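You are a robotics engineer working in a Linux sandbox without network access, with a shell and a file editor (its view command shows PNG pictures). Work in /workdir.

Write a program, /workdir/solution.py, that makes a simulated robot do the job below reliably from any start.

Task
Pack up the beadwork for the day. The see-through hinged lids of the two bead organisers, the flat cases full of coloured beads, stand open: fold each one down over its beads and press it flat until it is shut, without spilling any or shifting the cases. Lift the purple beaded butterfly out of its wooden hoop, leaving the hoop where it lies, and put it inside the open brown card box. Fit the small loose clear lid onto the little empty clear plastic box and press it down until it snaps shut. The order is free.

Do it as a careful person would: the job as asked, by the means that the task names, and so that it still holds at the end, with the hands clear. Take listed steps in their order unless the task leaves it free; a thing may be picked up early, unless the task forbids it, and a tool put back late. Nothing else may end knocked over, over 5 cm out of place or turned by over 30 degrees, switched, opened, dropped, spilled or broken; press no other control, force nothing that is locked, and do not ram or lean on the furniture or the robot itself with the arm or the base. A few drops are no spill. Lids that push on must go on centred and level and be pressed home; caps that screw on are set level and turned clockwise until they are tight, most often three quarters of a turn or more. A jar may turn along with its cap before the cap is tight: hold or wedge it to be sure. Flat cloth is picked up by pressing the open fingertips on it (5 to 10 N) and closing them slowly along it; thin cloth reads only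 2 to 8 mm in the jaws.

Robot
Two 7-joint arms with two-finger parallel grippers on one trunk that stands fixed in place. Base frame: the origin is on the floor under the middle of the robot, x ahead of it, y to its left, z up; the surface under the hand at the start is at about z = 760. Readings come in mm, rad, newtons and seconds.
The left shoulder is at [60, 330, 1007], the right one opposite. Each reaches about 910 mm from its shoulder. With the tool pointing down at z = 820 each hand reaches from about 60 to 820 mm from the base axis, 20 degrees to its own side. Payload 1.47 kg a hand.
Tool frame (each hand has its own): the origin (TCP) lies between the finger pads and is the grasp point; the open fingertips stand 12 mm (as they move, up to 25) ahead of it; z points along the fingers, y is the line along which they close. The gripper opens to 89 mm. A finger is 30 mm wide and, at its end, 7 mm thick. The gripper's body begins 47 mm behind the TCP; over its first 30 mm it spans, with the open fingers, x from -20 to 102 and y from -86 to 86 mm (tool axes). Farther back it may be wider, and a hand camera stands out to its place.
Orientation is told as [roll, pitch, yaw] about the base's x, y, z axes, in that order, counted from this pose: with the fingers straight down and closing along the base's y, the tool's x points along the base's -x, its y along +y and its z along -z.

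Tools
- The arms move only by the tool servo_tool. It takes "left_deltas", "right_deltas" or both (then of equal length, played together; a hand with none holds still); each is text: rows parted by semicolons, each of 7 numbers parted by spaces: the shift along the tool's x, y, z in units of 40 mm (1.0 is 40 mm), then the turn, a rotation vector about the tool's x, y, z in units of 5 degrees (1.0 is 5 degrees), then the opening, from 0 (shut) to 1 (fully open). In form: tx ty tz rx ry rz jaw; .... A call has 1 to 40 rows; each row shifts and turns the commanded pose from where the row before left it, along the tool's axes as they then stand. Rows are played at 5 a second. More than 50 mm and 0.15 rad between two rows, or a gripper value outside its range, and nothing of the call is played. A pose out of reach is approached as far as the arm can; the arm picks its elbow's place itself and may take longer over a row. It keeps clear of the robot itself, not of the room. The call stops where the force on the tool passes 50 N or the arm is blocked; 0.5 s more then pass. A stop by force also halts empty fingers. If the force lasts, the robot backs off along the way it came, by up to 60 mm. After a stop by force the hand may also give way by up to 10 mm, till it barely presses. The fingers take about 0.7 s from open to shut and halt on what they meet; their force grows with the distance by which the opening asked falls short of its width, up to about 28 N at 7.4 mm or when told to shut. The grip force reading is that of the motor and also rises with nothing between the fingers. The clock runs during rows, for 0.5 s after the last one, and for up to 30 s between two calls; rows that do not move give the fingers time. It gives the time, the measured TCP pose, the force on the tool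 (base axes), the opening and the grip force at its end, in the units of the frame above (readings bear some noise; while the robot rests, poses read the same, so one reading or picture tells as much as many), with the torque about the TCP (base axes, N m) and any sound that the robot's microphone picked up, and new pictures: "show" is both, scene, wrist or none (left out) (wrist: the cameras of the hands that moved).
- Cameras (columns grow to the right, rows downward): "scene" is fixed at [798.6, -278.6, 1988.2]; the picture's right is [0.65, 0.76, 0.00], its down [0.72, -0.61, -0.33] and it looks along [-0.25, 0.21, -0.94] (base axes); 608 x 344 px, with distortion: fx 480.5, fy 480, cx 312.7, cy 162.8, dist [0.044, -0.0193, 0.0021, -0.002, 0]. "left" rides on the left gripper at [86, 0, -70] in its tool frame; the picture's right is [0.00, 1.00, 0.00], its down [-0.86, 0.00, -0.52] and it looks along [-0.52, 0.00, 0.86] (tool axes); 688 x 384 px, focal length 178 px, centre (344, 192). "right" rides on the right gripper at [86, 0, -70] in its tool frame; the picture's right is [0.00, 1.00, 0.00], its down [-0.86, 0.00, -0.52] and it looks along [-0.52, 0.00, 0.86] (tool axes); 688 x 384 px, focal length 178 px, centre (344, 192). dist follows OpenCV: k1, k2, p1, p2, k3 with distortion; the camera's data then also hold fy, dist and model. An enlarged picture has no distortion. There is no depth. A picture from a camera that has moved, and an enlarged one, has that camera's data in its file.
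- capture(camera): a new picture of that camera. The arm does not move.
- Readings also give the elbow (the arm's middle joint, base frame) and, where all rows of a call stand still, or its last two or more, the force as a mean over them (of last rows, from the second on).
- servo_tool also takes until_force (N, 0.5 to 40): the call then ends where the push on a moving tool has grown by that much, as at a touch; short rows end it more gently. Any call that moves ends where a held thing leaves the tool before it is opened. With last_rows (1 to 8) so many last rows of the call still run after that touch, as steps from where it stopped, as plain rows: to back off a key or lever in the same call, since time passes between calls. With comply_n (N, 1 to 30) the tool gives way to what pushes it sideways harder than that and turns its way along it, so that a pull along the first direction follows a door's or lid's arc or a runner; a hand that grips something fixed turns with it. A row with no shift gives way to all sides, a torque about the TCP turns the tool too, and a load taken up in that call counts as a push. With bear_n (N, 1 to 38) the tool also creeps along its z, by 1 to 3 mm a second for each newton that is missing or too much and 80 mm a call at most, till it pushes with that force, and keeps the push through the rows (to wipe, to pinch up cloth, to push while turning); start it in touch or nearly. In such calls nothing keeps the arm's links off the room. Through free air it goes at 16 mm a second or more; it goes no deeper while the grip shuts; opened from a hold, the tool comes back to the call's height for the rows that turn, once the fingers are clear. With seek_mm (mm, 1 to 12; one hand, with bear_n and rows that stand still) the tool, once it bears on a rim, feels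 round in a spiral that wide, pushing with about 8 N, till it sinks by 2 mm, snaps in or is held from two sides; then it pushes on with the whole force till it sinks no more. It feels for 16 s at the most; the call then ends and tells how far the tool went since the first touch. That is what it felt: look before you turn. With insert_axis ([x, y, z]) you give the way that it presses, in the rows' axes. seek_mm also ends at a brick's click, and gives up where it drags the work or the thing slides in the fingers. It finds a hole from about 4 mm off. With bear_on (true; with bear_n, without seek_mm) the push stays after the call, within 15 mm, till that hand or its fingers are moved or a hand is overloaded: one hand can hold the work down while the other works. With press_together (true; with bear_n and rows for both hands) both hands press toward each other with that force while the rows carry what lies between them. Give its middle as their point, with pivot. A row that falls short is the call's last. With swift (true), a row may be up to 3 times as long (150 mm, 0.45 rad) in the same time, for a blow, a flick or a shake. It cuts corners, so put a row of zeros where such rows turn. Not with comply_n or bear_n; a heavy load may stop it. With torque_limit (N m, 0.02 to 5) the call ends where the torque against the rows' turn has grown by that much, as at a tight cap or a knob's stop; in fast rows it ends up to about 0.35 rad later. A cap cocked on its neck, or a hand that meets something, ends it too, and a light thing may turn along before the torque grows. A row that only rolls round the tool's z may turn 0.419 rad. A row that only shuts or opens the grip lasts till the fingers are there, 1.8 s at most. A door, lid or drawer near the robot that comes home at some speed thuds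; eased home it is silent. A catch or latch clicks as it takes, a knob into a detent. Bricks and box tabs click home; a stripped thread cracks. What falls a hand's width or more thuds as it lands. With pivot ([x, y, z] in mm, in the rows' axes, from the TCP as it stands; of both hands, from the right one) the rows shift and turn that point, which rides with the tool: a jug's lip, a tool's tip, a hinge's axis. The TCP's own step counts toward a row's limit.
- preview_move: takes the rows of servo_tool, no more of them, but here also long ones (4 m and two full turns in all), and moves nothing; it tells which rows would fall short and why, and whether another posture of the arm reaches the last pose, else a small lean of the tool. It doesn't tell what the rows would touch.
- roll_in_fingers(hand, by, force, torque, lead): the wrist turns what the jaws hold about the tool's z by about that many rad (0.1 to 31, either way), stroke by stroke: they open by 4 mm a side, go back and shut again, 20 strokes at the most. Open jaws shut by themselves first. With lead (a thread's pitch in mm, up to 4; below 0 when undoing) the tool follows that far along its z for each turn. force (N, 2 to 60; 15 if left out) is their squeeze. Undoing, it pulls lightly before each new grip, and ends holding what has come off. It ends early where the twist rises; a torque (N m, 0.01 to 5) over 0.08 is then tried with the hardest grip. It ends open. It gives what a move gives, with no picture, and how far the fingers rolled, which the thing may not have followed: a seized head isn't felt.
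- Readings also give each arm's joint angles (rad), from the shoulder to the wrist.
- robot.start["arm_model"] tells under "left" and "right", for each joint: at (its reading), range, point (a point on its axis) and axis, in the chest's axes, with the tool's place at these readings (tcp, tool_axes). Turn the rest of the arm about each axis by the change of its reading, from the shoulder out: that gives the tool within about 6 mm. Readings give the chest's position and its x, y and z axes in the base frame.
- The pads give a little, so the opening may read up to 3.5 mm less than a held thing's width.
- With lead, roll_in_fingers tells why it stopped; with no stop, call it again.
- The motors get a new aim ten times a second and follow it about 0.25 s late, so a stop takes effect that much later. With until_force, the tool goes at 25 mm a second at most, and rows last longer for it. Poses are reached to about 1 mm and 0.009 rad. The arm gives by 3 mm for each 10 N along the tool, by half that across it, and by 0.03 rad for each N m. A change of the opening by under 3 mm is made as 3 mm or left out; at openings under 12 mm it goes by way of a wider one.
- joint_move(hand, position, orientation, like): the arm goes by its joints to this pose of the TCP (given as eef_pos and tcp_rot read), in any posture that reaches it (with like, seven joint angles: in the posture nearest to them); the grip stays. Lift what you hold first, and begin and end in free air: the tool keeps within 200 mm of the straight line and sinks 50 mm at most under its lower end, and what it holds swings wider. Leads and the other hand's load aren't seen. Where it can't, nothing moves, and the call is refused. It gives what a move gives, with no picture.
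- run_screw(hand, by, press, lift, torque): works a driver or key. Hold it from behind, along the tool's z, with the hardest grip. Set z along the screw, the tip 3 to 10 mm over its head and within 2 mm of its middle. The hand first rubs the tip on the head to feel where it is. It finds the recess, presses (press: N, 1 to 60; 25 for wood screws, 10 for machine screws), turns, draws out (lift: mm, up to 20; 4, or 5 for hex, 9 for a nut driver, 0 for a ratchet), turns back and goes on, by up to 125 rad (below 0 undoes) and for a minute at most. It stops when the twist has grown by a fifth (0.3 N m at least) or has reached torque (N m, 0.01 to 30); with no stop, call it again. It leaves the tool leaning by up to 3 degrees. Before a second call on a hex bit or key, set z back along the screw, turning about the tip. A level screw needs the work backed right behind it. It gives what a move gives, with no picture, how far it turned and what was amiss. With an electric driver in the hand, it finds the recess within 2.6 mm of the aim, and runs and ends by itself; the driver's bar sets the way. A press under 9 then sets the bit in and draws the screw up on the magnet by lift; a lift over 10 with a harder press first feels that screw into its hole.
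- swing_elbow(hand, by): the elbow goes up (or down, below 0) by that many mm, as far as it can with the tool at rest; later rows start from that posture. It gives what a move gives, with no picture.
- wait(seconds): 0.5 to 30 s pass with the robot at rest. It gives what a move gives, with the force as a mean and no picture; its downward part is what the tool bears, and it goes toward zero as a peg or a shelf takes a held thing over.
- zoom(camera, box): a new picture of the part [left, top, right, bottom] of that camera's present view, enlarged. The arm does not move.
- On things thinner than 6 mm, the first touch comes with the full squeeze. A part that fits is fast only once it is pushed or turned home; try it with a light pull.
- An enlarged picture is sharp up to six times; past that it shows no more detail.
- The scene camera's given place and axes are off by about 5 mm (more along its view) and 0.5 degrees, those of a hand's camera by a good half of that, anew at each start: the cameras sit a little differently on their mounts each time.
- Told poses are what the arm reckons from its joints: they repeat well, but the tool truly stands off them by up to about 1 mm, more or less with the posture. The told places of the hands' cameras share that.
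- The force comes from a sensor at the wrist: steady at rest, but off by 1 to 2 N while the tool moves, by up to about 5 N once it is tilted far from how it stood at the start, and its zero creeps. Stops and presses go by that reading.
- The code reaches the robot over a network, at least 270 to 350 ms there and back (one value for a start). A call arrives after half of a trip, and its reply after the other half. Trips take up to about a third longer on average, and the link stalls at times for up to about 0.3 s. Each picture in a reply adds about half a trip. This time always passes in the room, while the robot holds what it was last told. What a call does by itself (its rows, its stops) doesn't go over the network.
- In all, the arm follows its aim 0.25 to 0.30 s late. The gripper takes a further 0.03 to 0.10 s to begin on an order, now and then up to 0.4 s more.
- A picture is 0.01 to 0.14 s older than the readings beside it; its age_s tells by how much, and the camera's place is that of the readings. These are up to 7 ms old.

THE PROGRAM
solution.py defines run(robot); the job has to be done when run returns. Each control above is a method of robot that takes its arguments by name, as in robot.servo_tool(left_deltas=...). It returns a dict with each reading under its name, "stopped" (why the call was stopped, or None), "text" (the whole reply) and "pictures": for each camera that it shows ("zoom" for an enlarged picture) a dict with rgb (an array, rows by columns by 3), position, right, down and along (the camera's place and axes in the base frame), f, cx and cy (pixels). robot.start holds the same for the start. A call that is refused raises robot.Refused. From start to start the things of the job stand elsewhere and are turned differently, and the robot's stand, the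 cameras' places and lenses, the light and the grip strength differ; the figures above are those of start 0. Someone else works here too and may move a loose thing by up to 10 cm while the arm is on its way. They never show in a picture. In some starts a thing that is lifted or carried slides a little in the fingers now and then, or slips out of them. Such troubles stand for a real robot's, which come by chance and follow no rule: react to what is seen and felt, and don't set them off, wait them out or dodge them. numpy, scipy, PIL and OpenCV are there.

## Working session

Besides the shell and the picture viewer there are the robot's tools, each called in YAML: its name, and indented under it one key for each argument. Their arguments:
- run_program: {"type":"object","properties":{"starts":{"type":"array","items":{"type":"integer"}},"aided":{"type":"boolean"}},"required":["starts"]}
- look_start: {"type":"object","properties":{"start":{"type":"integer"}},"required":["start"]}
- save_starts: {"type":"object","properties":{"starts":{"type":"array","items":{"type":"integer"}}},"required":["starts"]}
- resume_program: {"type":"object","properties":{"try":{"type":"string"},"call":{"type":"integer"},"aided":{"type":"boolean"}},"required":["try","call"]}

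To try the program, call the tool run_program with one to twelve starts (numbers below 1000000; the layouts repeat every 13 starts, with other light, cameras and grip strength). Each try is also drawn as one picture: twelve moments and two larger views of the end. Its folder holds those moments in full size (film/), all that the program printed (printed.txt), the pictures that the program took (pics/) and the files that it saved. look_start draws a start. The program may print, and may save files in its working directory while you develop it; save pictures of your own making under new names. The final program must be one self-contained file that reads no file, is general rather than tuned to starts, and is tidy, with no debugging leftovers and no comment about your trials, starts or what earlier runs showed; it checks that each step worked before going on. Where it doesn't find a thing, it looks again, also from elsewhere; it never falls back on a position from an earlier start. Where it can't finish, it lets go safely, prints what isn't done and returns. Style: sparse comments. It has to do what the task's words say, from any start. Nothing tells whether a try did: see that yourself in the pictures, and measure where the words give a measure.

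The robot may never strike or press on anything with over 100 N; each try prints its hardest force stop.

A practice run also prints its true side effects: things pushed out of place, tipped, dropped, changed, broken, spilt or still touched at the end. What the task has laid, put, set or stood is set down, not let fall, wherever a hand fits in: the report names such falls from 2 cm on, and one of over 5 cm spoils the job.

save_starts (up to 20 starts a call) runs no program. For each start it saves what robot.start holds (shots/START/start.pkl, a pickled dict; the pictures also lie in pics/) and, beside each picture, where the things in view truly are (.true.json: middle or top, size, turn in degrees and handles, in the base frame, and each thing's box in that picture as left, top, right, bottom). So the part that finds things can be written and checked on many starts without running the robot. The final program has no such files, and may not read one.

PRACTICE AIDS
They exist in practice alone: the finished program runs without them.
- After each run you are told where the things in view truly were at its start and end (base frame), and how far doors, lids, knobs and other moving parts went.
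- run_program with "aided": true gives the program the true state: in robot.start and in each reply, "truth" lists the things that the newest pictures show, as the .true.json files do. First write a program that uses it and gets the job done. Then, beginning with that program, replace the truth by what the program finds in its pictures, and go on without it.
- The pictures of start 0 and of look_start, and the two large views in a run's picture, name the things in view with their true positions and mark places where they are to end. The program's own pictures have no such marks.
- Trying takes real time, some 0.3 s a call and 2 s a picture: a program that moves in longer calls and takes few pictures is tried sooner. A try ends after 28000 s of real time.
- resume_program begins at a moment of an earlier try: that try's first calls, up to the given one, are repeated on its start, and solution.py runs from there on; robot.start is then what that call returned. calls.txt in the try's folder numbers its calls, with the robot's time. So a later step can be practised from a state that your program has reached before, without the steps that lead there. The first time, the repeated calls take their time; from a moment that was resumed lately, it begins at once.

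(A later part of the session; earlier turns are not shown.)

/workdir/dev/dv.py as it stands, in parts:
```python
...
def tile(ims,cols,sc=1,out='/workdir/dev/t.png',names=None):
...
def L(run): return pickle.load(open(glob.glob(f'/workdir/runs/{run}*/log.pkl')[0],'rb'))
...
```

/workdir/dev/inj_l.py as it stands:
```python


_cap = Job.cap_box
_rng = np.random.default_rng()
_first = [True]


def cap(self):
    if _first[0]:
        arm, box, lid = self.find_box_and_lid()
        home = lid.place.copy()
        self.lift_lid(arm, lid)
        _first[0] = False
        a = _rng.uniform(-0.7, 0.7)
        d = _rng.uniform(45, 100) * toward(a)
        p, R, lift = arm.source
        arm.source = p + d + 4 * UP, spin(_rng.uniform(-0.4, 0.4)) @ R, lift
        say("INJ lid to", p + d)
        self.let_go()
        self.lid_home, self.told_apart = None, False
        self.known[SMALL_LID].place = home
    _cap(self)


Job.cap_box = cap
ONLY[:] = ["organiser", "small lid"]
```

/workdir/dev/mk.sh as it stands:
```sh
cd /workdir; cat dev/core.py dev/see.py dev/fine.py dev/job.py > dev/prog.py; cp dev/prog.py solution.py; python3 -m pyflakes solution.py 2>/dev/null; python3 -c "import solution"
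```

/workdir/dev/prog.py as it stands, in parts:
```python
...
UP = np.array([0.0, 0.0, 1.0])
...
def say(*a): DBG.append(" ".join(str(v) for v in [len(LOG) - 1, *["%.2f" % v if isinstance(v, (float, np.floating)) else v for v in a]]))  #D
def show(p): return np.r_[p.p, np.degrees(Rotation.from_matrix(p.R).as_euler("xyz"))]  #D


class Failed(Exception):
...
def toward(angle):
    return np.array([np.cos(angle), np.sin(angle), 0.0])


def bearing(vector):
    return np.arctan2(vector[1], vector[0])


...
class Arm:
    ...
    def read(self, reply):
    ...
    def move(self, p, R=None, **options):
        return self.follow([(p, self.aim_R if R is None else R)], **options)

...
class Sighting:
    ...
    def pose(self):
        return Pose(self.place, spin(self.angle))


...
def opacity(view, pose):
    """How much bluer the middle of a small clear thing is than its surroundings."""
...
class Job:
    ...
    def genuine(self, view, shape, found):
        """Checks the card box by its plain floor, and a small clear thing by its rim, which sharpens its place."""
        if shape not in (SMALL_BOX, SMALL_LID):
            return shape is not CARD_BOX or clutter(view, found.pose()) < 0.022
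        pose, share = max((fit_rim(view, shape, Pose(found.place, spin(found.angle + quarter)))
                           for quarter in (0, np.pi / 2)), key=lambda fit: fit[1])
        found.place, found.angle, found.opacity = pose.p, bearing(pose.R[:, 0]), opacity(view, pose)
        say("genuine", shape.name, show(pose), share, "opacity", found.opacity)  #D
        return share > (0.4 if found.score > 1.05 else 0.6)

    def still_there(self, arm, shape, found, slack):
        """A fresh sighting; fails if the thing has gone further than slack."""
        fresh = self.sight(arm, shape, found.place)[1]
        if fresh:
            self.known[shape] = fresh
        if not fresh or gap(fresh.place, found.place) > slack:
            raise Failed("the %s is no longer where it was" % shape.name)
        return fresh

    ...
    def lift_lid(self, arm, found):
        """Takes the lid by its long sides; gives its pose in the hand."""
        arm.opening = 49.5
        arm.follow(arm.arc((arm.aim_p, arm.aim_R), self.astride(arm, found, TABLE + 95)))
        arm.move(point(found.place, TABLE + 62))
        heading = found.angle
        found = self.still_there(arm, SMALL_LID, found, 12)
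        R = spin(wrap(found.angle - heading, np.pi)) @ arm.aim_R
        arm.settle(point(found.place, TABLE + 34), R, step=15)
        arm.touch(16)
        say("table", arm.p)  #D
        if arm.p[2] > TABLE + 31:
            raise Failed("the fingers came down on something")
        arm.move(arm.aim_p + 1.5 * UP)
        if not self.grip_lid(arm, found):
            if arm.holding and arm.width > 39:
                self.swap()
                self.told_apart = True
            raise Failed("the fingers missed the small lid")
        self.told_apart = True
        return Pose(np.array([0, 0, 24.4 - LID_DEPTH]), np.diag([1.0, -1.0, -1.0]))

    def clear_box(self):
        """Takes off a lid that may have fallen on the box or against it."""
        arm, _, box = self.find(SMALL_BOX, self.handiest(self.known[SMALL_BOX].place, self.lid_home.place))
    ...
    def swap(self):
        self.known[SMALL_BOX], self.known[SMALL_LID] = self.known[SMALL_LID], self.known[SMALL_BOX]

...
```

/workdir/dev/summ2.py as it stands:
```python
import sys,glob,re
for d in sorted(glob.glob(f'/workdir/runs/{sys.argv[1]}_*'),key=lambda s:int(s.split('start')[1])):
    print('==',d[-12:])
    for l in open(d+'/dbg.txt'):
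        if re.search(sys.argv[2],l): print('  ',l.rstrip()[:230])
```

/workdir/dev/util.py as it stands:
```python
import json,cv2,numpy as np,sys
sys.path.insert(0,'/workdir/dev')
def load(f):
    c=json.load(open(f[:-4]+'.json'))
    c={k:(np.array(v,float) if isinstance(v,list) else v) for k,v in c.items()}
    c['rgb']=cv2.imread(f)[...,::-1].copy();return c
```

```bash
cd /workdir && python3 dev/summ2.py 047 'small lid|INJ|FAILED|hook|pressed -|table|lid in hand|gripped' | cut -c1-170 | awk '/==/{n=0} {n++; if(n<48) print}'; cat dev/dv.py
```

```text
== s/047_start1
   9 sight small lid [331.4 -70.9 765. ] 144.81 1.50
   9 genuine small lid [331.3 -71.  765.   -0.   -0.  144.9] 1.00 opacity 0.90
   11 sight small lid [ 430.1 -158.9  765. ] 89.97 1.40
   11 genuine small lid [ 430.3 -158.8  765.    -0.    -0.    90. ] 0.99 opacity 0.45
   12 sight small lid [ 429.6 -157.9  765. ] 90.01 1.45
   12 genuine small lid [ 429.6 -158.8  765.    -0.    -0.    90.1] 0.97 opacity 0.57
   12 table [ 429.2 -158.9  782.8]
   12 gripped 43.30 26.50 [ 429.5 -158.9  784.2]
   12 INJ lid to [ 498.1 -151.5  785. ]
   14 sight small lid [ 443.4 -153.7  765. ] 88.18 0.12
   15 sight small lid [ 499.2 -151.4  765. ] 93.70 0.95
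   15 genuine small lid [ 499.2 -151.4  765.     0.     0.    93.7] 0.00 opacity 0.55
   15 sight small lid [ 491.8 -246.3  765. ] -0.32 0.68
   15 sight small lid [ 493.2 -103.6  765. ] 1.14 0.61
   16 sight small lid [ 497.5 -151.1  765. ] 93.20 1.10
   16 genuine small lid [ 498.  -151.1  765.    -0.    -0.    93.2] 0.38 opacity 0.59
   17 sight small lid [ 497.6 -150.9  765. ] 93.42 1.06
   17 genuine small lid [ 497.6 -150.9  765.     0.     0.    93.4] 0.00 opacity 0.60
   17 sight small lid [ 492.8 -244.3  765. ] 0.26 0.64
   17 sight small lid [ 493.3 -102.6  765. ] 1.15 0.62
   18 sight small lid [774.9  42.1 765. ] 8.20 0.53
   19 sight small lid [757.4   1.4 765. ] 149.10 0.87
   19 sight small lid [733.6  34.9 765. ] 85.08 0.73
   19 sight small lid [800.  -49.2 765. ] 6.53 0.66
   20 sight small lid [757.8   0.  765. ] 160.71 0.78
   21 sight small lid [757.6   0.4 765. ] 162.13 0.80
   21 sight small lid [733.1  35.2 765. ] 82.35 0.69
   21 sight small lid [758.4  62.7 765. ] 118.04 0.68
   23 sight small lid [ 497.5 -151.4  765. ] 93.24 1.10
   23 genuine small lid [ 493.9 -156.2  765.     0.    -0.  -179.9] 0.45 opacity 0.50
   24 sight small lid [ 496.  -151.2  765. ] 93.03 1.11
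   24 genuine small lid [ 497.1 -151.2  765.1   -0.    -0.    93.2] 0.34 opacity 0.69
   25 sight small lid [ 496.2 -151.1  765. ] 93.07 1.06
   25 genuine small lid [ 496.2 -151.1  765.    -0.    -0.    93.1] 0.00 opacity 0.68
   25 sight small lid [ 495.  -243.5  765. ] 0.62 0.61
   25 sight small lid [ 494.4 -101.8  765. ] -0.14 0.50
   25 FAILED the small lid is no longer where it was
   27 sight small lid [ 497.5 -151.5  765. ] 93.56 1.10
   27 genuine small lid [ 493.7 -156.2  765.     0.    -0.  -179.8] 0.41 opacity 0.50
   28 sight small lid [ 496.2 -151.3  765. ] 93.25 1.12
   28 genuine small lid [ 497.  -151.4  765.1   -0.    -0.    93.6] 0.44 opacity 0.70
   28 table [ 497.3 -151.3  787.1]
   28 gripped 43.30 27.00 [ 497.4 -151.2  788.4]
   30 lid in hand [   1.5   -0.1   19.4 -180.     0.    -0.1]
   30 hook 0.68 seated -1.60 [330.8 -68.4 800.4] [-0.2, -0.2, 1.3]
   30 pressed -2.90 [0.1, 0.6, 2.6]
== s/047_start2
   9 sight small lid [ 429.7 -109.6  765. ] 89.82 1.41
   9 genuine small lid [ 430.  -109.6  765.    -0.    -0.    90.3] 0.96 opacity 0.49
   10 sight small lid [ 429.8 -108.7  765. ] 89.96 1.45
   10 genuine small lid [ 429.8 -110.   765.    -0.    -0.    90. ] 0.97 opacity 0.58
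   10 table [ 429.4 -109.6  783.4]
   10 gripped 43.20 23.80 [ 429.4 -109.6  784. ]
   10 INJ lid to [524.1 -90.9 785. ]
   12 sight small lid [443.8 -93.8 765. ] 88.88 0.14
   13 sight small lid [523.5 -91.  765. ] 72.64 1.08
   13 genuine small lid [523.6 -90.9 765.   -0.    0.   72.2] 0.63 opacity 0.22
   14 sight small lid [522.3 -91.4 765. ] 72.33 1.13
   14 genuine small lid [521.8 -91.7 765.   -0.   -0.   71.7] 0.53 opacity 0.32
   15 sight small lid [523.5 -92.3 765. ] 71.54 1.06
   15 genuine small lid [523.4 -94.1 765.    0.   -0.   72.2] 0.73 opacity 0.38
   15 table [523.6 -94.1 787.5]
   15 gripped 43.20 22.70 [523.4 -94.  788.5]
   17 lid in hand [  2.5   0.   19.4 180.    0.    0. ]
   17 hook -0.67 seated -3.01 [ 331.6 -180.7  799. ] [-0.1, 0.5, 1.0]
   17 pressed -4.00 [0.5, 0.9, 1.7]
== s/047_start3
   9 sight small lid [ 479.9 -210.7  765. ] 89.82 1.38
   9 genuine small lid [ 479.9 -210.7  765.    -0.     0.    89.9] 1.00 opacity 0.41
   10 sight small lid [ 479.9 -210.7  765. ] 90.00 1.29
   10 genuine small lid [ 479.8 -210.5  765.    -0.     0.    90. ] 0.93 opacity 0.36
   10 table [ 480.2 -210.9  783.4]
   10 gripped 43.20 25.70 [ 480.4 -210.9  784.2]
   10 INJ lid to [ 521.7 -184.8  785. ]
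   12 sight small lid [ 494.9 -231.2  765. ] 84.70 0.17
   13 sight small lid [ 522.2 -183.3  765. ] 68.52 1.15
   13 genuine small lid [ 521.8 -183.3  765.    -0.     0.    68.6] 0.53 opacity 0.39
   14 sight small lid [ 521.5 -183.6  765. ] 69.25 1.18
   14 genuine small lid [ 521.5 -183.6  765.     0.    -0.    68.7] 0.64 opacity 0.41
   15 sight small lid [ 523.3 -182.1  765. ] 68.27 1.15
   15 genuine small lid [ 522.5 -181.7  765.    -0.    -0.    68.4] 0.36 opacity 0.39
   16 sight small lid [ 523.3 -182.1  765. ] 68.46 1.13
   16 genuine small lid [ 522.6 -181.6  765.     0.     0.    68.5] 0.20 opacity 0.37
   16 sight small lid [ 542.5 -294.4  765. ] -2.06 0.52
   16 sight small lid [ 542.3 -132.   765. ] -1.03 0.41
   16 FAILED the small lid is no longer where it was
   18 sight small lid [ 521.8 -183.9  765. ] 68.89 1.18
   18 genuine small lid [ 521.3 -183.9  765.     0.    -0.    68.7] 0.64 opacity 0.43
   19 sight small lid [ 523.2 -182.6  765. ] 68.33 1.15
   19 genuine small lid [ 522.2 -182.5  765.    -0.    -0.    68.4] 0.36 opacity 0.39
   20 sight small lid [ 523.2 -182.7  765. ] 68.32 1.13
   20 genuine small lid [ 522.4 -182.1  765.     0.     0.    67.8] 0.18 opacity 0.37
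   20 sight small lid [ 537.3 -289.2  765. ] 88.98 0.51
   20 sight small lid [ 542.4 -134.6  765. ] -1.89 0.41
   20 FAILED the small lid is no longer where it was
   22 sight small lid [ 521.7 -183.6  765. ] 68.86 1.18
   22 genuine small lid [ 521.3 -183.6  765.     0.    -0.    68.8] 0.61 opacity 0.42
   23 sight small lid [ 523.1 -182.4  765. ] 68.16 1.15
   23 genuine small lid [ 522.1 -182.2  765.    -0.     0.    68.3] 0.36 opacity 0.38
   24 sight small lid [ 523.1 -182.4  765. ] 68.40 1.13
   24 genuine small lid [ 522.1 -182.   765.     0.     0.    68.2] 0.26 opacity 0.38
   24 sight small lid [ 542.5 -294.9  765. ] -1.01 0.51
   24 sight small lid [ 542.6 -133.5  765. ] -0.52 0.42
   24 FAILED the small lid is no longer where it was
   26 sight small lid [ 521.9 -183.6  765. ] 69.15 1.18
   26 genuine small lid [ 521.8 -183.6  765.     0.    -0.    68.8] 0.62 opacity 0.41
   27 sight small lid [ 523.3 -182.3  765. ] 68.24 1.15
   27 genuine small lid [ 522.4 -182.   765.    -0.     0.    68.4] 0.36 opacity 0.39
   28 sight small lid [ 523.3 -182.4  765. ] 67.96 1.13
   28 genuine small lid [ 522.4 -181.9  765.     0.     0.    68.9] 0.21 opacity 0.38
   28 sight small lid [ 537.6 -289.3  765. ] 90.26 0.49
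   28 sight small lid [ 542.4 -133.2  765. ] -0.30 0.40
   28 FAILED the small lid is no longer where it was
== 047_start112
   9 sight small lid [ 430.4 -109.9  765. ] 89.90 1.43
   9 genuine small lid [ 430.7 -109.7  765.    -0.    -0.    90. ] 0.97 opacity 0.52
   10 sight small lid [ 429.7 -108.3  765. ] 90.02 1.45
   10 genuine small lid [ 429.9 -109.4  765.     0.    -0.    90. ] 0.96 opacity 0.57
   10 table [ 429.9 -109.9  782.7]
   10 gripped 43.20 22.80 [ 429.8 -109.8  783.9]
   10 INJ lid to [ 477.7 -134.8  785. ]
   12 sight small lid [ 458.5 -134.2  765. ] 89.98 0.23
   13 sight small lid [ 478.2 -135.7  765. ] 75.94 1.16
   13 genuine small lid [ 477.6 -136.4  765.    -0.     0.    76.9] 0.37 opacity 0.44
   13 sight small lid [ 486.3 -191.2  765. ] 89.60 0.74
   13 sight small lid [493.  -87.5 765. ] -3.28 0.54
   14 sight small lid [ 477.1 -135.3  765. ] 75.93 1.18
   14 genuine small lid [ 477.1 -135.4  765.     0.     0.    77. ] 0.86 opacity 0.54
   15 sight small lid [ 478.1 -135.6  765. ] 75.31 1.15
   15 genuine small lid [ 477.4 -137.4  765.    -0.     0.    77.1] 0.61 opacity 0.60
   15 table [ 477.5 -137.3  785.8]
   15 gripped 43.20 22.20 [ 477.5 -137.1  786.8]
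   17 lid in hand [   1.7   -0.    19.4 -180.     0.    -0.1]
   17 hook -0.53 seated -3.11 [245.2 -26.7 798.9] [-0.1, 0.0, 0.9]
   17 pressed -4.20 [-0.5, 0.7, 1.3]
import sys,pickle,json,glob,cv2,numpy as np
sys.path.insert(0,'/workdir/dev')
from prog import *
np.set_printoptions(precision=2,suppress=True,linewidth=200)
def V(d):
    v=View.__new__(View);v.__dict__.update(d);return v
def logs():
    return {int(f.split('start')[1].split('/')[0]):pickle.load(open(f,'rb')) for f in sorted(glob.glob('/workdir/runs/019_*/log.pkl'))}
def tile(ims,cols,sc=1,out='/workdir/dev/t.png',names=None):
    ims=[np.nan_to_num(i) for i in ims];ims=[np.clip(i if i.ndim==3 else np.dstack([i]*3),0,255).astype(np.uint8) for i in ims]
    H=max(i.shape[0] for i in ims);W=max(i.shape[1] for i in ims);rows=(len(ims)+cols-1)//cols
    M=np.zeros((rows*H,cols*W,3),np.uint8)
    for k,i in enumerate(ims):
        i=np.ascontiguousarray(i)
        if names: cv2.putText(i,str(names[k]),(3,14),0,.5,(255,255,0),1)
        M[k//cols*H:k//cols*H+i.shape[0],k%cols*W:k%cols*W+i.shape[1]]=i
    cv2.imwrite(out,cv2.resize(M[...,::-1],None,fx=sc,fy=sc,interpolation=cv2.INTER_AREA if sc<1 else cv2.INTER_CUBIC))
def shot(i,cam='scene'):
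    s=pickle.load(open(f'/workdir/shots/{i}/start.pkl','rb'));return View(s['pictures'][cam])
def shot_truth(i):
    T={}
    for c in ['scene','left','right']:
        for t in json.load(open(f'/workdir/shots/{i}/pics/000_{c}.true.json'))['things']: T[t['name']+('_top' if 'top' in t else '')]=t
    return T
def rect(v,C,a,hu,hv,res,z,slope=0,grid=10,gam=1):
    us=np.arange(hu,-hu,-res);vs=np.arange(hv,-hv,-res);U,W=np.meshgrid(us,vs,indexing='ij')
    P=point(C,z)+U[...,None]*(toward(a)+slope*UP)+W[...,None]*toward(a+np.pi/2)
    w=np.nan_to_num(v.sample(P));w=np.ascontiguousarray((255*(w/255)**gam).astype(np.uint8))
    if grid:
        for k in range(-200,200,grid):
            y=int(round((hu-k)/res));x=int(round((hv-k)/res))
            o=w.copy();cv2.line(o,(0,y),(3000,y),(0,255,0),1);cv2.line(o,(x,0),(x,3000),(0,255,0),1);w=cv2.addWeighted(w,.6,o,.4,0)
            cv2.putText(w,str(k),(2,y-2),0,.4,(255,255,0),1);cv2.putText(w,str(k),(x+2,12),0,.4,(255,255,0),1)
    return w
LAY={0:(50,-50,306,87,149,312,259,69),1:(0,-50,335,-69,-35,302,291,-11),2:(0,0,336,-181,-19,377,292,-80),3:(50,-100,288,-244,39,408,25,169),4:(0,-50,329,-144,-176,272,135,109),5:(0,-50,378,173,138,288,-65,66),6:(0,-50,343,26,66,344,301,30),7:(0,0,345,-226,-172,315,328,-166),8:(0,0,246,-23,45,363,282,-126),9:(0,-50,234,-58,59,306,295,177),10:(0,-100,212,-161,104,322,100,-176),11:(50,-100,447,-126,90,309,129,-158),12:(0,-50,377,-219,34,285,175,-151)}
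def true(s):
    dx,dy,a,b,c,d,e,f=LAY[s%13]
    return {'long organiser':(698+dx,-22+dy,137),'wide organiser':(677+dx,192+dy,47),'butterfly':(785.5+dx,67+dy,-20),'card box':(d,e,f),'small box':(a,b,c),'small lid':(430+dx,-110+dy,-90)}
SHAPES=ORGANISERS+[BUTTERFLY,CARD_BOX,SMALL_BOX,SMALL_LID]
def report(v,s,sh,centre,span,grain,count=3):
    f=match(v,sh,np.array(centre,float),760+sh.height,span,grain,count);t=true(s)[sh.name]
    hit=[k for k,x in enumerate(f) if np.hypot(*(x.place[:2]-t[:2]))<22]
    oth=[x for k,x in enumerate(f) if k not in hit]
    o='%.2f'%oth[0].score if oth else '-'
    if oth and (not hit or hit[0]>0): o+='@%d,%d'%tuple(oth[0].place[:2])
    if not hit: return 'MISS/'+o
    x=f[hit[0]];return '%.2f/%s e%.0f,%.0f,%.0f'%(x.score,o,*(x.place[:2]-t[:2]),np.degrees(wrap(x.angle-rad(t[2]),sh.period)))
def draw(v,P,sc=2,im=None,col=(255,0,0)):
    im=cv2.resize(v.rgb,None,fx=sc,fy=sc,interpolation=cv2.INTER_CUBIC) if im is None else im
    for u in v.project(P): cv2.circle(im,(int(round((u[0]*sc-.5)*16)),int(round((u[1]*sc-.5)*16))),14,col,-1,cv2.LINE_AA,4)
    return im
def rel(a,b): return np.r_[a.R.T@(b.p-a.p),np.degrees(Rotation.from_matrix(a.R.T@b.R).as_rotvec())]
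from util import load
MA=np.array([[0,1,0],[-0.8563,0,-0.5165],[-0.5165,0,0.8563]]);MO=np.array([86.2,0,-69.5])
def old(f,cal=None):
    v=View(load(f));R=Rotation.from_matrix(v.axes.T@MA).as_matrix();h=Pose(v.origin-R@MO,R)
    if cal is not None: v.origin=h.at(cal[0]);v.axes=cal[1]@R.T
    return v,h
def calib(v,h,w):
    f,sh=fit_fingers(v,h,w);print('cal',rel(h,f),sh);return f.R.T@(v.origin-f.p),v.axes@f.R
def outline3(o,pose,th=0): 
    P=along(o,1.2)[0];P=np.c_[P,0*P[:,0]-th];return pose.at(P)
def pr(tag,p,sh): print(tag,p.p,np.degrees(Rotation.from_matrix(p.R).as_euler('xyz')),'%.2f'%sh)
def L(run): return pickle.load(open(glob.glob(f'/workdir/runs/{run}*/log.pkl')[0],'rb'))
def LV(run,idx,cols=3,sc=.8):
    g=L(run);tile([g[i]['rgb'] for i in idx],cols,sc,names=idx);return g
```

```bash
cd /workdir && python3 - <<'E'
j=open('dev/job.py').read()
old=j[j.index("        found.place, found.angle, found.opacity = pose.p"):j.index("    def still_there")]
new='''        if share > 0.6:
            found.place, found.angle = pose.p, bearing(pose.R[:, 0])
        found.opacity = opacity(view, found.pose())
        say("genuine", shape.name, show(pose), share, "opacity", found.opacity)  #D
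        return share > 0.6 or found.score > 1.02

'''
j=j.replace(old,new)
j=j.replace('"""Checks the card box by its plain floor, and a small clear thing by its rim, which sharpens its place."""','"""Checks the card box by its plain floor, and a weak match of a clear thing by its rim."""')
open('dev/job.py','w').write(j)
E
sh dev/mk.sh; cat dev/prog.py dev/inj_l.py > solution.py; sed -n '/def genuine/,/def still_there/p' solution.py
```

```text
    def genuine(self, view, shape, found):
        """Checks the card box by its plain floor, and a weak match of a clear thing by its rim."""
        if shape not in (SMALL_BOX, SMALL_LID):
            return shape is not CARD_BOX or clutter(view, found.pose()) < 0.022
        pose, share = max((fit_rim(view, shape, Pose(found.place, spin(found.angle + quarter)))
                           for quarter in (0, np.pi / 2)), key=lambda fit: fit[1])
        if share > 0.6:
            found.place, found.angle = pose.p, bearing(pose.R[:, 0])
        found.opacity = opacity(view, found.pose())
        say("genuine", shape.name, show(pose), share, "opacity", found.opacity)  #D
        return share > 0.6 or found.score > 1.02

    def still_there(self, arm, shape, found, slack):
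```

run_program:
  starts: [3,1,7,10]

```text
start 3: the program ran to its end; ended at 281 s after 139 calls; force stops 0; side effects: none; picture: runs/048_start3/film.png
truly, at the start (base frame, mm): cut bead organiser lid middle [709.0, -163.0, 831.0], turned to 91.0 degrees (shut 0.0, open 180.0); seed bead organiser lid middle [676.0, 139.0, 846.0], turned to 91.0 degrees (shut 0.0, open 180.0); beaded felt butterfly middle [828.0, -35.0, 777.0], turned -90.0 degrees; brown gift box top [408.0, 25.0, 761.0], turned 169.0 degrees; small findings box middle [288.0, -244.0, 769.0], turned 39.0 degrees; small findings box lid middle [480.0, -210.0, 763.0], turned -90.0 degrees; brown gift box middle [408.0, 25.0, 777.0], turned 169.0 degrees; tailor's chalk middle [612.0, -344.0, 763.0], turned -55.0 degrees
truly, at the end (base frame, mm): cut bead organiser lid middle [747.0, -123.0, 786.0], turned to -0.0 degrees (shut 0.0, open 180.0); seed bead organiser lid middle [729.0, 90.0, 786.0], turned to -0.0 degrees (shut 0.0, open 180.0); beaded felt butterfly middle [829.0, -35.0, 777.0], turned -90.0 degrees; brown gift box top [408.0, 25.0, 761.0], turned 169.0 degrees; small findings box middle [287.0, -241.0, 769.0], turned 39.0 degrees; order card middle [295.0, -675.0, 760.0], turned -93.0 degrees; rubber stamp middle [305.0, -790.0, 799.0], turned -10.0 degrees; brown gift box lid middle [420.0, -680.0, 767.0], turned -90.0 degrees; spray bottle middle [435.0, -797.0, 870.0], turned 0.0 degrees; lilac floss skein middle [356.0, 724.0, 768.0], turned -101.0 degrees
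truly, parts that move: cut bead organiser lid turns from 0 (shut) to 180 (open) degrees: 91 at the start, -0 to 91 on the way, -0 at the end; seed bead organiser lid turns from 0 (shut) to 180 (open) degrees: 91 at the start, -0 to 91 on the way, -0 at the end; iron heat dial turns from 0 (shut) to 270 (open) degrees: 0 at the start, 0 to 0 on the way, 0 at the end; embroidery hoop thumbscrew turns from 0 (shut) to 1440 (open) degrees: -0 at the start, -0 to -0 on the way, 0 at the end; light box power button slides from 0 (shut) to 2 (open) mm: -0 at the start, -0 to -0 on the way, -0 at the end; small hoop thumbscrew turns from 0 (shut) to 1440 (open) degrees: 0 at the start, 0 to 0 on the way, 0 at the end
All done.

start 1: the program ran to its end; ended at 309 s after 149 calls; force stops 0; side effects: none; picture: runs/048_start1/film.png
truly, at the start (base frame, mm): cut bead organiser lid middle [659.0, -113.0, 831.0], turned to 91.0 degrees (shut 0.0, open 180.0); seed bead organiser lid middle [626.0, 189.0, 846.0], turned to 91.0 degrees (shut 0.0, open 180.0); beaded felt butterfly middle [778.0, 15.0, 777.0], turned -90.0 degrees; brown gift box top [302.0, 291.0, 761.0], turned -11.0 degrees; small findings box middle [335.0, -69.0, 769.0], turned -35.0 degrees; brown gift box middle [302.0, 291.0, 777.0], turned -11.0 degrees; small findings box lid middle [430.0, -160.0, 763.0], turned -90.0 degrees; tailor's chalk middle [562.0, -293.0, 763.0], turned -55.0 degrees
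truly, at the end (base frame, mm): cut bead organiser lid middle [697.0, -73.0, 786.0], turned to -0.0 degrees (shut 0.0, open 180.0); seed bead organiser lid middle [679.0, 140.0, 786.0], turned to -0.0 degrees (shut 0.0, open 180.0); beaded felt butterfly middle [779.0, 15.0, 777.0], turned -90.0 degrees; brown gift box top [302.0, 291.0, 761.0], turned -11.0 degrees; small findings box middle [333.0, -70.0, 769.0], turned -35.0 degrees; spray bottle middle [385.0, -747.0, 870.0], turned 0.0 degrees; order card middle [245.0, -625.0, 760.0], turned -93.0 degrees; brown gift box lid middle [370.0, -630.0, 767.0], turned -90.0 degrees; rubber stamp middle [255.0, -740.0, 799.0], turned -10.0 degrees; lilac floss skein middle [306.0, 774.0, 768.0], turned -101.0 degrees; coral floss skein middle [495.0, 512.0, 767.0], turned -92.0 degrees; ink pad middle [249.0, -832.0, 766.0], turned -90.0 degrees; teal floss skein middle [519.0, 510.0, 767.0], turned -89.0 degrees; ink pad lid middle [323.0, -832.0, 762.0], turned to 180.0 degrees (shut 0.0, open 180.0)
truly, parts that move: cut bead organiser lid turns from 0 (shut) to 180 (open) degrees: 91 at the start, -0 to 91 on the way, -0 at the end; seed bead organiser lid turns from 0 (shut) to 180 (open) degrees: 91 at the start, -0 to 91 on the way, -0 at the end; ink pad lid turns from 0 (shut) to 180 (open) degrees: 180 at the start, 180 to 180 on the way, 180 at the end; iron heat dial turns from 0 (shut) to 270 (open) degrees: 0 at the start, 0 to 0 on the way, 0 at the end; bead spinner power button slides from 0 (shut) to 2 (open) mm: -0 at the start, -0 to -0 on the way, -0 at the end; embroidery hoop thumbscrew turns from 0 (shut) to 1440 (open) degrees: -0 at the start, -0 to -0 on the way, 0 at the end
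All done.

start 7: the program ran to its end; ended at 300 s after 152 calls; force stops 0; side effects: none; picture: runs/048_start7/film.png
truly, at the start (base frame, mm): cut bead organiser lid middle [659.0, -63.0, 831.0], turned to 91.0 degrees (shut 0.0, open 180.0); seed bead organiser lid middle [626.0, 239.0, 846.0], turned to 91.0 degrees (shut 0.0, open 180.0); beaded felt butterfly middle [778.0, 65.0, 777.0], turned -90.0 degrees; brown gift box top [315.0, 328.0, 761.0], turned -166.0 degrees; small findings box middle [345.0, -226.0, 769.0], turned -172.0 degrees; small findings box lid middle [430.0, -110.0, 763.0], turned -90.0 degrees; brown gift box middle [315.0, 328.0, 777.0], turned -166.0 degrees; tailor's chalk middle [562.0, -243.0, 763.0], turned -55.0 degrees; cut bead organiser middle [698.0, -22.0, 775.0], turned 137.0 degrees; seed bead organiser middle [679.0, 190.0, 775.0], turned 47.0 degrees; black felt sheet middle [674.0, 102.0, 764.0], turned -90.0 degrees; coral floss skein middle [495.0, 562.0, 767.0], turned -92.0 degrees
truly, at the end (base frame, mm): cut bead organiser lid middle [697.0, -23.0, 786.0], turned to -0.0 degrees (shut 0.0, open 180.0); seed bead organiser lid middle [679.0, 190.0, 786.0], turned to -0.0 degrees (shut 0.0, open 180.0); beaded felt butterfly middle [779.0, 65.0, 777.0], turned -90.0 degrees; brown gift box top [315.0, 328.0, 761.0], turned -166.0 degrees; small findings box middle [344.0, -228.0, 769.0], turned -172.0 degrees; spray bottle trigger middle [348.0, -697.0, 935.0], turned to -0.0 degrees (shut 0.0, open 20.0); spray bottle middle [385.0, -697.0, 870.0], turned 0.0 degrees; rubber stamp middle [255.0, -690.0, 799.0], turned -10.0 degrees; order card middle [245.0, -575.0,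 760.0], turned -93.0 degrees; brown gift box lid middle [370.0, -580.0, 767.0], turned -90.0 degrees; ink pad middle [249.0, -782.0, 766.0], turned -90.0 degrees; ink pad lid middle [323.0, -782.0, 762.0], turned to 180.0 degrees (shut 0.0, open 180.0); coral floss skein middle [495.0, 562.0, 767.0], turned -92.0 degrees; lilac floss skein middle [306.0, 824.0, 768.0], turned -101.0 degrees; brown gift box middle [315.0, 328.0, 777.0], turned -166.0 degrees; teal floss skein middle [519.0, 560.0, 767.0], turned -89.0 degrees
truly, parts that move: cut bead organiser lid turns from 0 (shut) to 180 (open) degrees: 91 at the start, -0 to 91 on the way, -0 at the end; seed bead organiser lid turns from 0 (shut) to 180 (open) degrees: 91 at the start, -0 to 91 on the way, -0 at the end; iron heat dial turns from 0 (shut) to 270 (open) degrees: 0 at the start, 0 to 0 on the way, 0 at the end; hand vacuum power button slides from 0 (shut) to 2 (open) mm: -0 at the start, -0 to -0 on the way, -0 at the end; bead spinner power button slides from 0 (shut) to 2 (open) mm: -0 at the start, -0 to -0 on the way, -0 at the end; embroidery hoop thumbscrew turns from 0 (shut) to 1440 (open) degrees: -0 at the start, -0 to -0 on the way, 0 at the end; light box power button slides from 0 (shut) to 2 (open) mm: -0 at the start, -0 to -0 on the way, -0 at the end; spray bottle trigger turns from 0 (shut) to 20 (open) degrees: -0 at the start, -0 to -0 on the way, -0 at the end
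All done.

start 10: the program ran to its end; ended at 574 s after 318 calls; force stops 0; side effects: none; picture: runs/048_start10/film.png
truly, at the start (base frame, mm): cut bead organiser lid middle [659.0, -163.0, 831.0], turned to 91.0 degrees (shut 0.0, open 180.0); seed bead organiser lid middle [626.0, 139.0, 846.0], turned to 91.0 degrees (shut 0.0, open 180.0); beaded felt butterfly middle [778.0, -35.0, 777.0], turned -90.0 degrees; brown gift box top [322.0, 100.0, 761.0], turned -176.0 degrees; small findings box middle [212.0, -161.0, 769.0], turned 104.0 degrees; brown gift box middle [322.0, 100.0, 777.0], turned -176.0 degrees; small findings box lid middle [430.0, -210.0, 763.0], turned -90.0 degrees; tailor's chalk middle [562.0, -344.0, 763.0], turned -55.0 degrees; seed bead organiser middle [679.0, 90.0, 775.0], turned 47.0 degrees; black felt sheet middle [674.0, 2.0, 764.0], turned -90.0 degrees
truly, at the end (base frame, mm): cut bead organiser lid middle [697.0, -123.0, 786.0], turned to -0.0 degrees (shut 0.0, open 180.0); seed bead organiser lid middle [679.0, 90.0, 786.0], turned to -0.0 degrees (shut 0.0, open 180.0); beaded felt butterfly middle [779.0, -35.0, 777.0], turned -90.0 degrees; brown gift box top [322.0, 100.0, 761.0], turned -176.0 degrees; small findings box middle [212.0, -161.0, 769.0], turned 104.0 degrees; order card middle [245.0, -675.0, 760.0], turned -93.0 degrees; brown gift box lid middle [370.0, -680.0, 767.0], turned -90.0 degrees; lilac floss skein middle [306.0, 724.0, 768.0], turned -101.0 degrees; rubber stamp middle [255.0, -790.0, 799.0], turned -10.0 degrees; coral floss skein middle [495.0, 462.0, 767.0], turned -92.0 degrees
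truly, parts that move: cut bead organiser lid turns from 0 (shut) to 180 (open) degrees: 91 at the start, -0 to 91 on the way, -0 at the end; seed bead organiser lid turns from 0 (shut) to 180 (open) degrees: 91 at the start, -0 to 91 on the way, -0 at the end; iron heat dial turns from 0 (shut) to 270 (open) degrees: 0 at the start, 0 to 0 on the way, 0 at the end; embroidery hoop thumbscrew turns from 0 (shut) to 1440 (open) degrees: -0 at the start, -0 to -0 on the way, 0 at the end; light box power button slides from 0 (shut) to 2 (open) mm: -0 at the start, -0 to -0 on the way, -0 at the end; kitchen scale tare button slides from 0 (shut) to 2 (open) mm: -0 at the start, -0 to -0 on the way, -0 at the end
Trying to snap the small lid on: the small lid slipped out.
Trying to snap the small lid on: the fingers missed the small lid.
Trying to snap the small lid on: the fingers missed the small lid.
Trying to snap the small lid on: the fingers missed the small lid.
Trying to snap the small lid on: the fingers missed the small lid.
Trying to snap the small lid on: the fingers missed the small lid.
Trying to snap the small lid on: the fingers missed the small lid.
Trying to snap the small lid on: the fingers missed the small lid.
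Trying to snap the small lid on: the fingers missed the small lid.
Trying to snap the small lid on: the fingers missed the small lid.
Not done: snap the small lid on
```

```bash
cd /workdir && grep -nE 'small lid|small box|INJ|FAILED|hook|pressed -|table|lid in hand|gripped|carry|heard|clear' runs/048_start10/dbg.txt | cut -c1-150 | head -60
```

```text
11:3 heard thud
24:8 sight small box [ 211.8 -161.   777.6] 104.63 1.44
25:8 genuine small box [ 212.  -160.4  777.6    0.     0.   104.3] 1.00 opacity 0.83
26:9 sight small lid [ 429.9 -209.7  765. ] 90.08 1.38
27:9 genuine small lid [ 429.8 -209.8  765.    -0.     0.    90.1] 0.99 opacity 0.40
28:10 sight small lid [ 430.2 -209.9  765. ] 90.13 1.28
29:10 genuine small lid [ 430.2 -209.8  765.    -0.     0.    90. ] 0.97 opacity 0.33
30:10 table [ 430.5 -210.   782.6]
31:10 gripped 43.30 26.80 [ 430.5 -210.1  784.1]
32:10 INJ lid to [ 498.1 -186.9  785. ]
33:10 carry [ 497.1 -187.6  834.5] 43.30 26.80
34:11 sight small box [ 212.1 -161.1  777.6] 104.17 1.46
35:11 genuine small box [ 211.8 -160.4  777.6    0.    -0.   104.4] 1.00 opacity 0.89
36:12 sight small lid [ 443.  -230.1  765. ] 91.40 0.14
37:13 sight small lid [ 498.1 -185.6  765. ] 80.67 1.04
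38:13 genuine small lid [ 493.9 -184.   765.     0.    -0.   170. ] 0.02 opacity 0.65
39:14 sight small lid [ 497.3 -186.5  765. ] 79.89 1.09
40:14 genuine small lid [ 495.3 -184.   765.    -0.    -0.   170.8] 0.07 opacity 0.63
41:15 sight small lid [ 498.6 -184.6  765. ] 80.69 1.07
42:15 genuine small lid [ 499.3 -183.7  765.     0.     0.    80.4] 0.37 opacity 0.47
43:15 table [ 498.8 -184.3  787.3]
44:15 gripped 43.30 26.80 [ 498.6 -184.3  789.2]
45:15 carry [ 498.5 -184.   827.9] 43.30 26.80
47:15 carry [ 419.5 -181.   827.8] 33.90 0.10
48:15 FAILED the small lid slipped out
49:16 sight small box [ 212.1 -160.5  777.6] 104.39 1.46
50:16 genuine small box [ 212.  -160.   777.6    0.    -0.   104.3] 0.99 opacity 0.88
51:17 sight small lid [ 445.3 -181.9  765. ] 88.17 0.61
52:18 sight small lid [ 455.6 -182.5  765. ] 84.34 1.16
53:18 genuine small lid [ 456.  -182.8  765.    -0.     0.    83. ] 0.65 opacity 0.29
54:19 sight small lid [ 455.  -181.9  765. ] 84.51 1.20
55:19 genuine small lid [ 456.3 -182.5  765.    -0.     0.    83. ] 0.79 opacity 0.33
56:20 sight small lid [ 456.5 -181.9  765. ] 84.41 1.13
57:20 genuine small lid [ 456.3 -182.5  765.    -0.     0.    82.3] 0.61 opacity 0.25
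58:20 table [ 456.  -182.9  785.8]
59:20 gripped 34.30 0.10 [ 457.6 -183.   790.2]
60:20 FAILED the fingers missed the small lid
61:21 sight small box [ 212.3 -160.9  777.6] 104.27 1.46
62:21 genuine small box [ 212.1 -160.2  777.6    0.    -0.   104.3] 1.00 opacity 0.89
63:22 sight small lid [ 449.5 -181.6  765. ] 82.09 1.20
64:22 genuine small lid [ 451.  -182.2  765.    -0.     0.    82.8] 0.84 opacity 0.34
65:23 sight small lid [ 451.  -181.3  765. ] 84.02 1.15
66:23 genuine small lid [ 450.9 -182.   765.    -0.     0.    82.4] 0.64 opacity 0.29
67:23 table [ 451.  -182.   785.9]
68:23 gripped 33.90 0.00 [ 451.8 -182.1  789.9]
69:23 FAILED the fingers missed the small lid
70:24 sight small box [ 212.5 -161.   777.6] 104.45 1.46
71:24 genuine small box [ 212.2 -160.2  777.6    0.    -0.   104.4] 1.00 opacity 0.90
72:25 sight small lid [ 443.9 -182.3  765. ] 82.20 1.26
73:25 genuine small lid [ 445.4 -182.1  765.    -0.     0.    82.5] 0.89 opacity 0.35
74:26 sight small lid [ 445.  -181.7  765. ] 82.50 1.17
75:26 genuine small lid [ 445.2 -181.7  765.    -0.     0.    82.2] 0.57 opacity 0.30
76:26 table [ 445.1 -182.3  785.9]
77:26 gripped 33.90 0.20 [ 445.7 -182.7  789.8]
78:26 FAILED the fingers missed the small lid
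79:27 sight small box [ 212.3 -160.6  777.6] 104.23 1.46
80:27 genuine small box [ 212.1 -160.2  777.6    0.    -0.   104.4] 1.00 opacity 0.89
81:28 sight small lid [ 441.2 -181.8  765. ] 83.41 1.31
82:28 genuine small lid [ 441.9 -181.7  765.    -0.     0.    83.6] 1.00 opacity 0.34
83:29 sight small lid [ 441.2 -182.6  765. ] 83.41 1.20
```

```bash
cd /workdir && grep -nE 'small lid|INJ|FAILED|table|gripped' runs/048_start10/dbg.txt | cut -c1-150 | tail -32 | grep -E 'table|gripped|genuine'; python3 - <<'E'
import sys; sys.path.insert(0,'dev')
from dv import *
g=L('048_start10')
tile([g[i]['rgb'] for i in (10,19,20,26,29,len(g)-1)],3,.8,names=(10,19,20,26,29,'last'))
E
```

```text
94:32 genuine small lid [ 441.8 -182.5  765.     0.     0.    83.5] 0.92 opacity 0.30
95:32 table [ 442.2 -182.3  786. ]
96:32 gripped 32.80 0.10 [ 442.9 -182.5  789.9]
101:34 genuine small lid [ 438.9 -182.   765.    -0.     0.    83.9] 1.00 opacity 0.35
103:35 genuine small lid [ 438.8 -182.7  765.     0.     0.    83.7] 0.96 opacity 0.27
104:35 table [ 439.  -182.2  786.1]
105:35 gripped 32.80 0.20 [ 439.2 -183.1  790. ]
110:37 genuine small lid [ 439.  -182.7  765.    -0.     0.    84.1] 1.00 opacity 0.36
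112:38 genuine small lid [ 439.  -183.2  765.    -0.     0.    84.1] 0.97 opacity 0.29
113:38 table [ 438.6 -183.1  785.8]
114:38 gripped 33.10 1.30 [ 438.8 -184.3  789.7]
119:40 genuine small lid [ 442.  -183.8  765.    -0.     0.    83.4] 1.00 opacity 0.33
121:41 genuine small lid [ 442.3 -184.2  765.    -0.     0.    83.4] 0.86 opacity 0.30
122:41 table [ 442.2 -183.8  785.9]
123:41 gripped 33.50 1.50 [ 443.2 -184.7  789.9]
128:43 genuine small lid [ 441.4 -183.8  765.    -0.     0.    83.4] 1.00 opacity 0.33
130:44 genuine small lid [ 441.8 -184.5  765.    -0.     0.    83.6] 0.96 opacity 0.30
131:44 table [ 442.2 -184.5  786. ]
132:44 gripped 33.50 0.10 [ 442.6 -185.2  789.7]
```

View /workdir/dev/t.png

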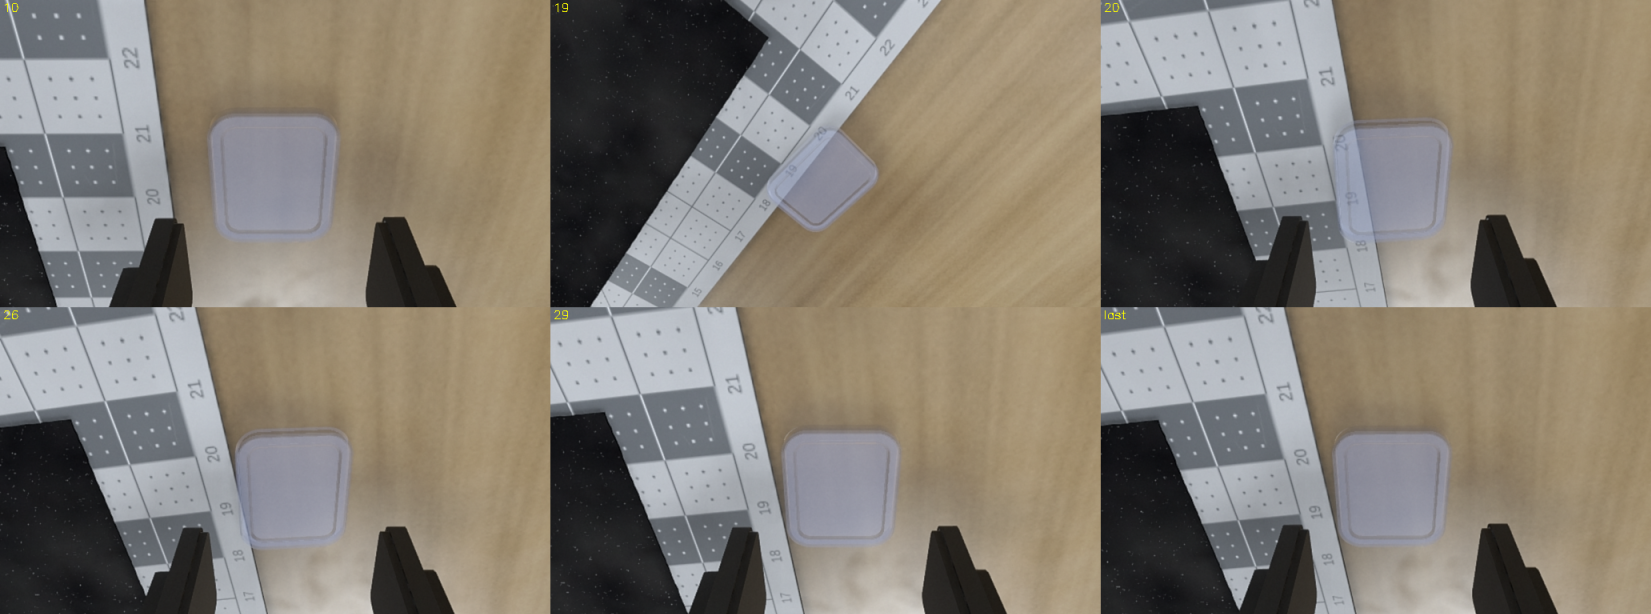

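```bash
cd /workdir && python3 - <<'E'
j=open('dev/job.py').read()
old='''                self.swap()
                self.told_apart = True
            raise Failed("the fingers missed the small lid")
'''
new='''                self.swap()
                self.told_apart = True
            elif not arm.holding:
                # With one finger on the mat's edge they shut on top of it, and can draw it clear.
                arm.move(arm.aim_p - [18, 0, 0], step=3)
                found.place[0] -= 18
            raise Failed("the fingers missed the small lid")
'''
assert old in j
j=j.replace(old,new)
open('dev/job.py','w').write(j)
h=open('dev/inj_l.py').read()
h=h.replace("""        a = _rng.uniform(-0.7, 0.7)
        d = _rng.uniform(45, 100) * toward(a)
""","""        d = np.array([_rng.uniform(8, 34), _rng.uniform(-25, 25), 0])
""").replace("_rng.uniform(-0.4, 0.4)","_rng.uniform(-0.9, 0.9)").replace('["organiser", "small lid"]','["small lid"]').replace("4 * UP","6 * UP")
open('dev/inj_e.py','w').write(h)
E
sh dev/mk.sh; cat dev/prog.py dev/inj_e.py > solution.py; cat dev/inj_e.py
```

```text
_cap = Job.cap_box
_rng = np.random.default_rng()
_first = [True]


def cap(self):
    if _first[0]:
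        arm, box, lid = self.find_box_and_lid()
        home = lid.place.copy()
        self.lift_lid(arm, lid)
        _first[0] = False
        d = np.array([_rng.uniform(8, 34), _rng.uniform(-25, 25), 0])
        p, R, lift = arm.source
        arm.source = p + d + 6 * UP, spin(_rng.uniform(-0.9, 0.9)) @ R, lift
        say("INJ lid to", p + d)
        self.let_go()
        self.lid_home, self.told_apart = None, False
        self.known[SMALL_LID].place = home
    _cap(self)


Job.cap_box = cap
ONLY[:] = ["small lid"]
```

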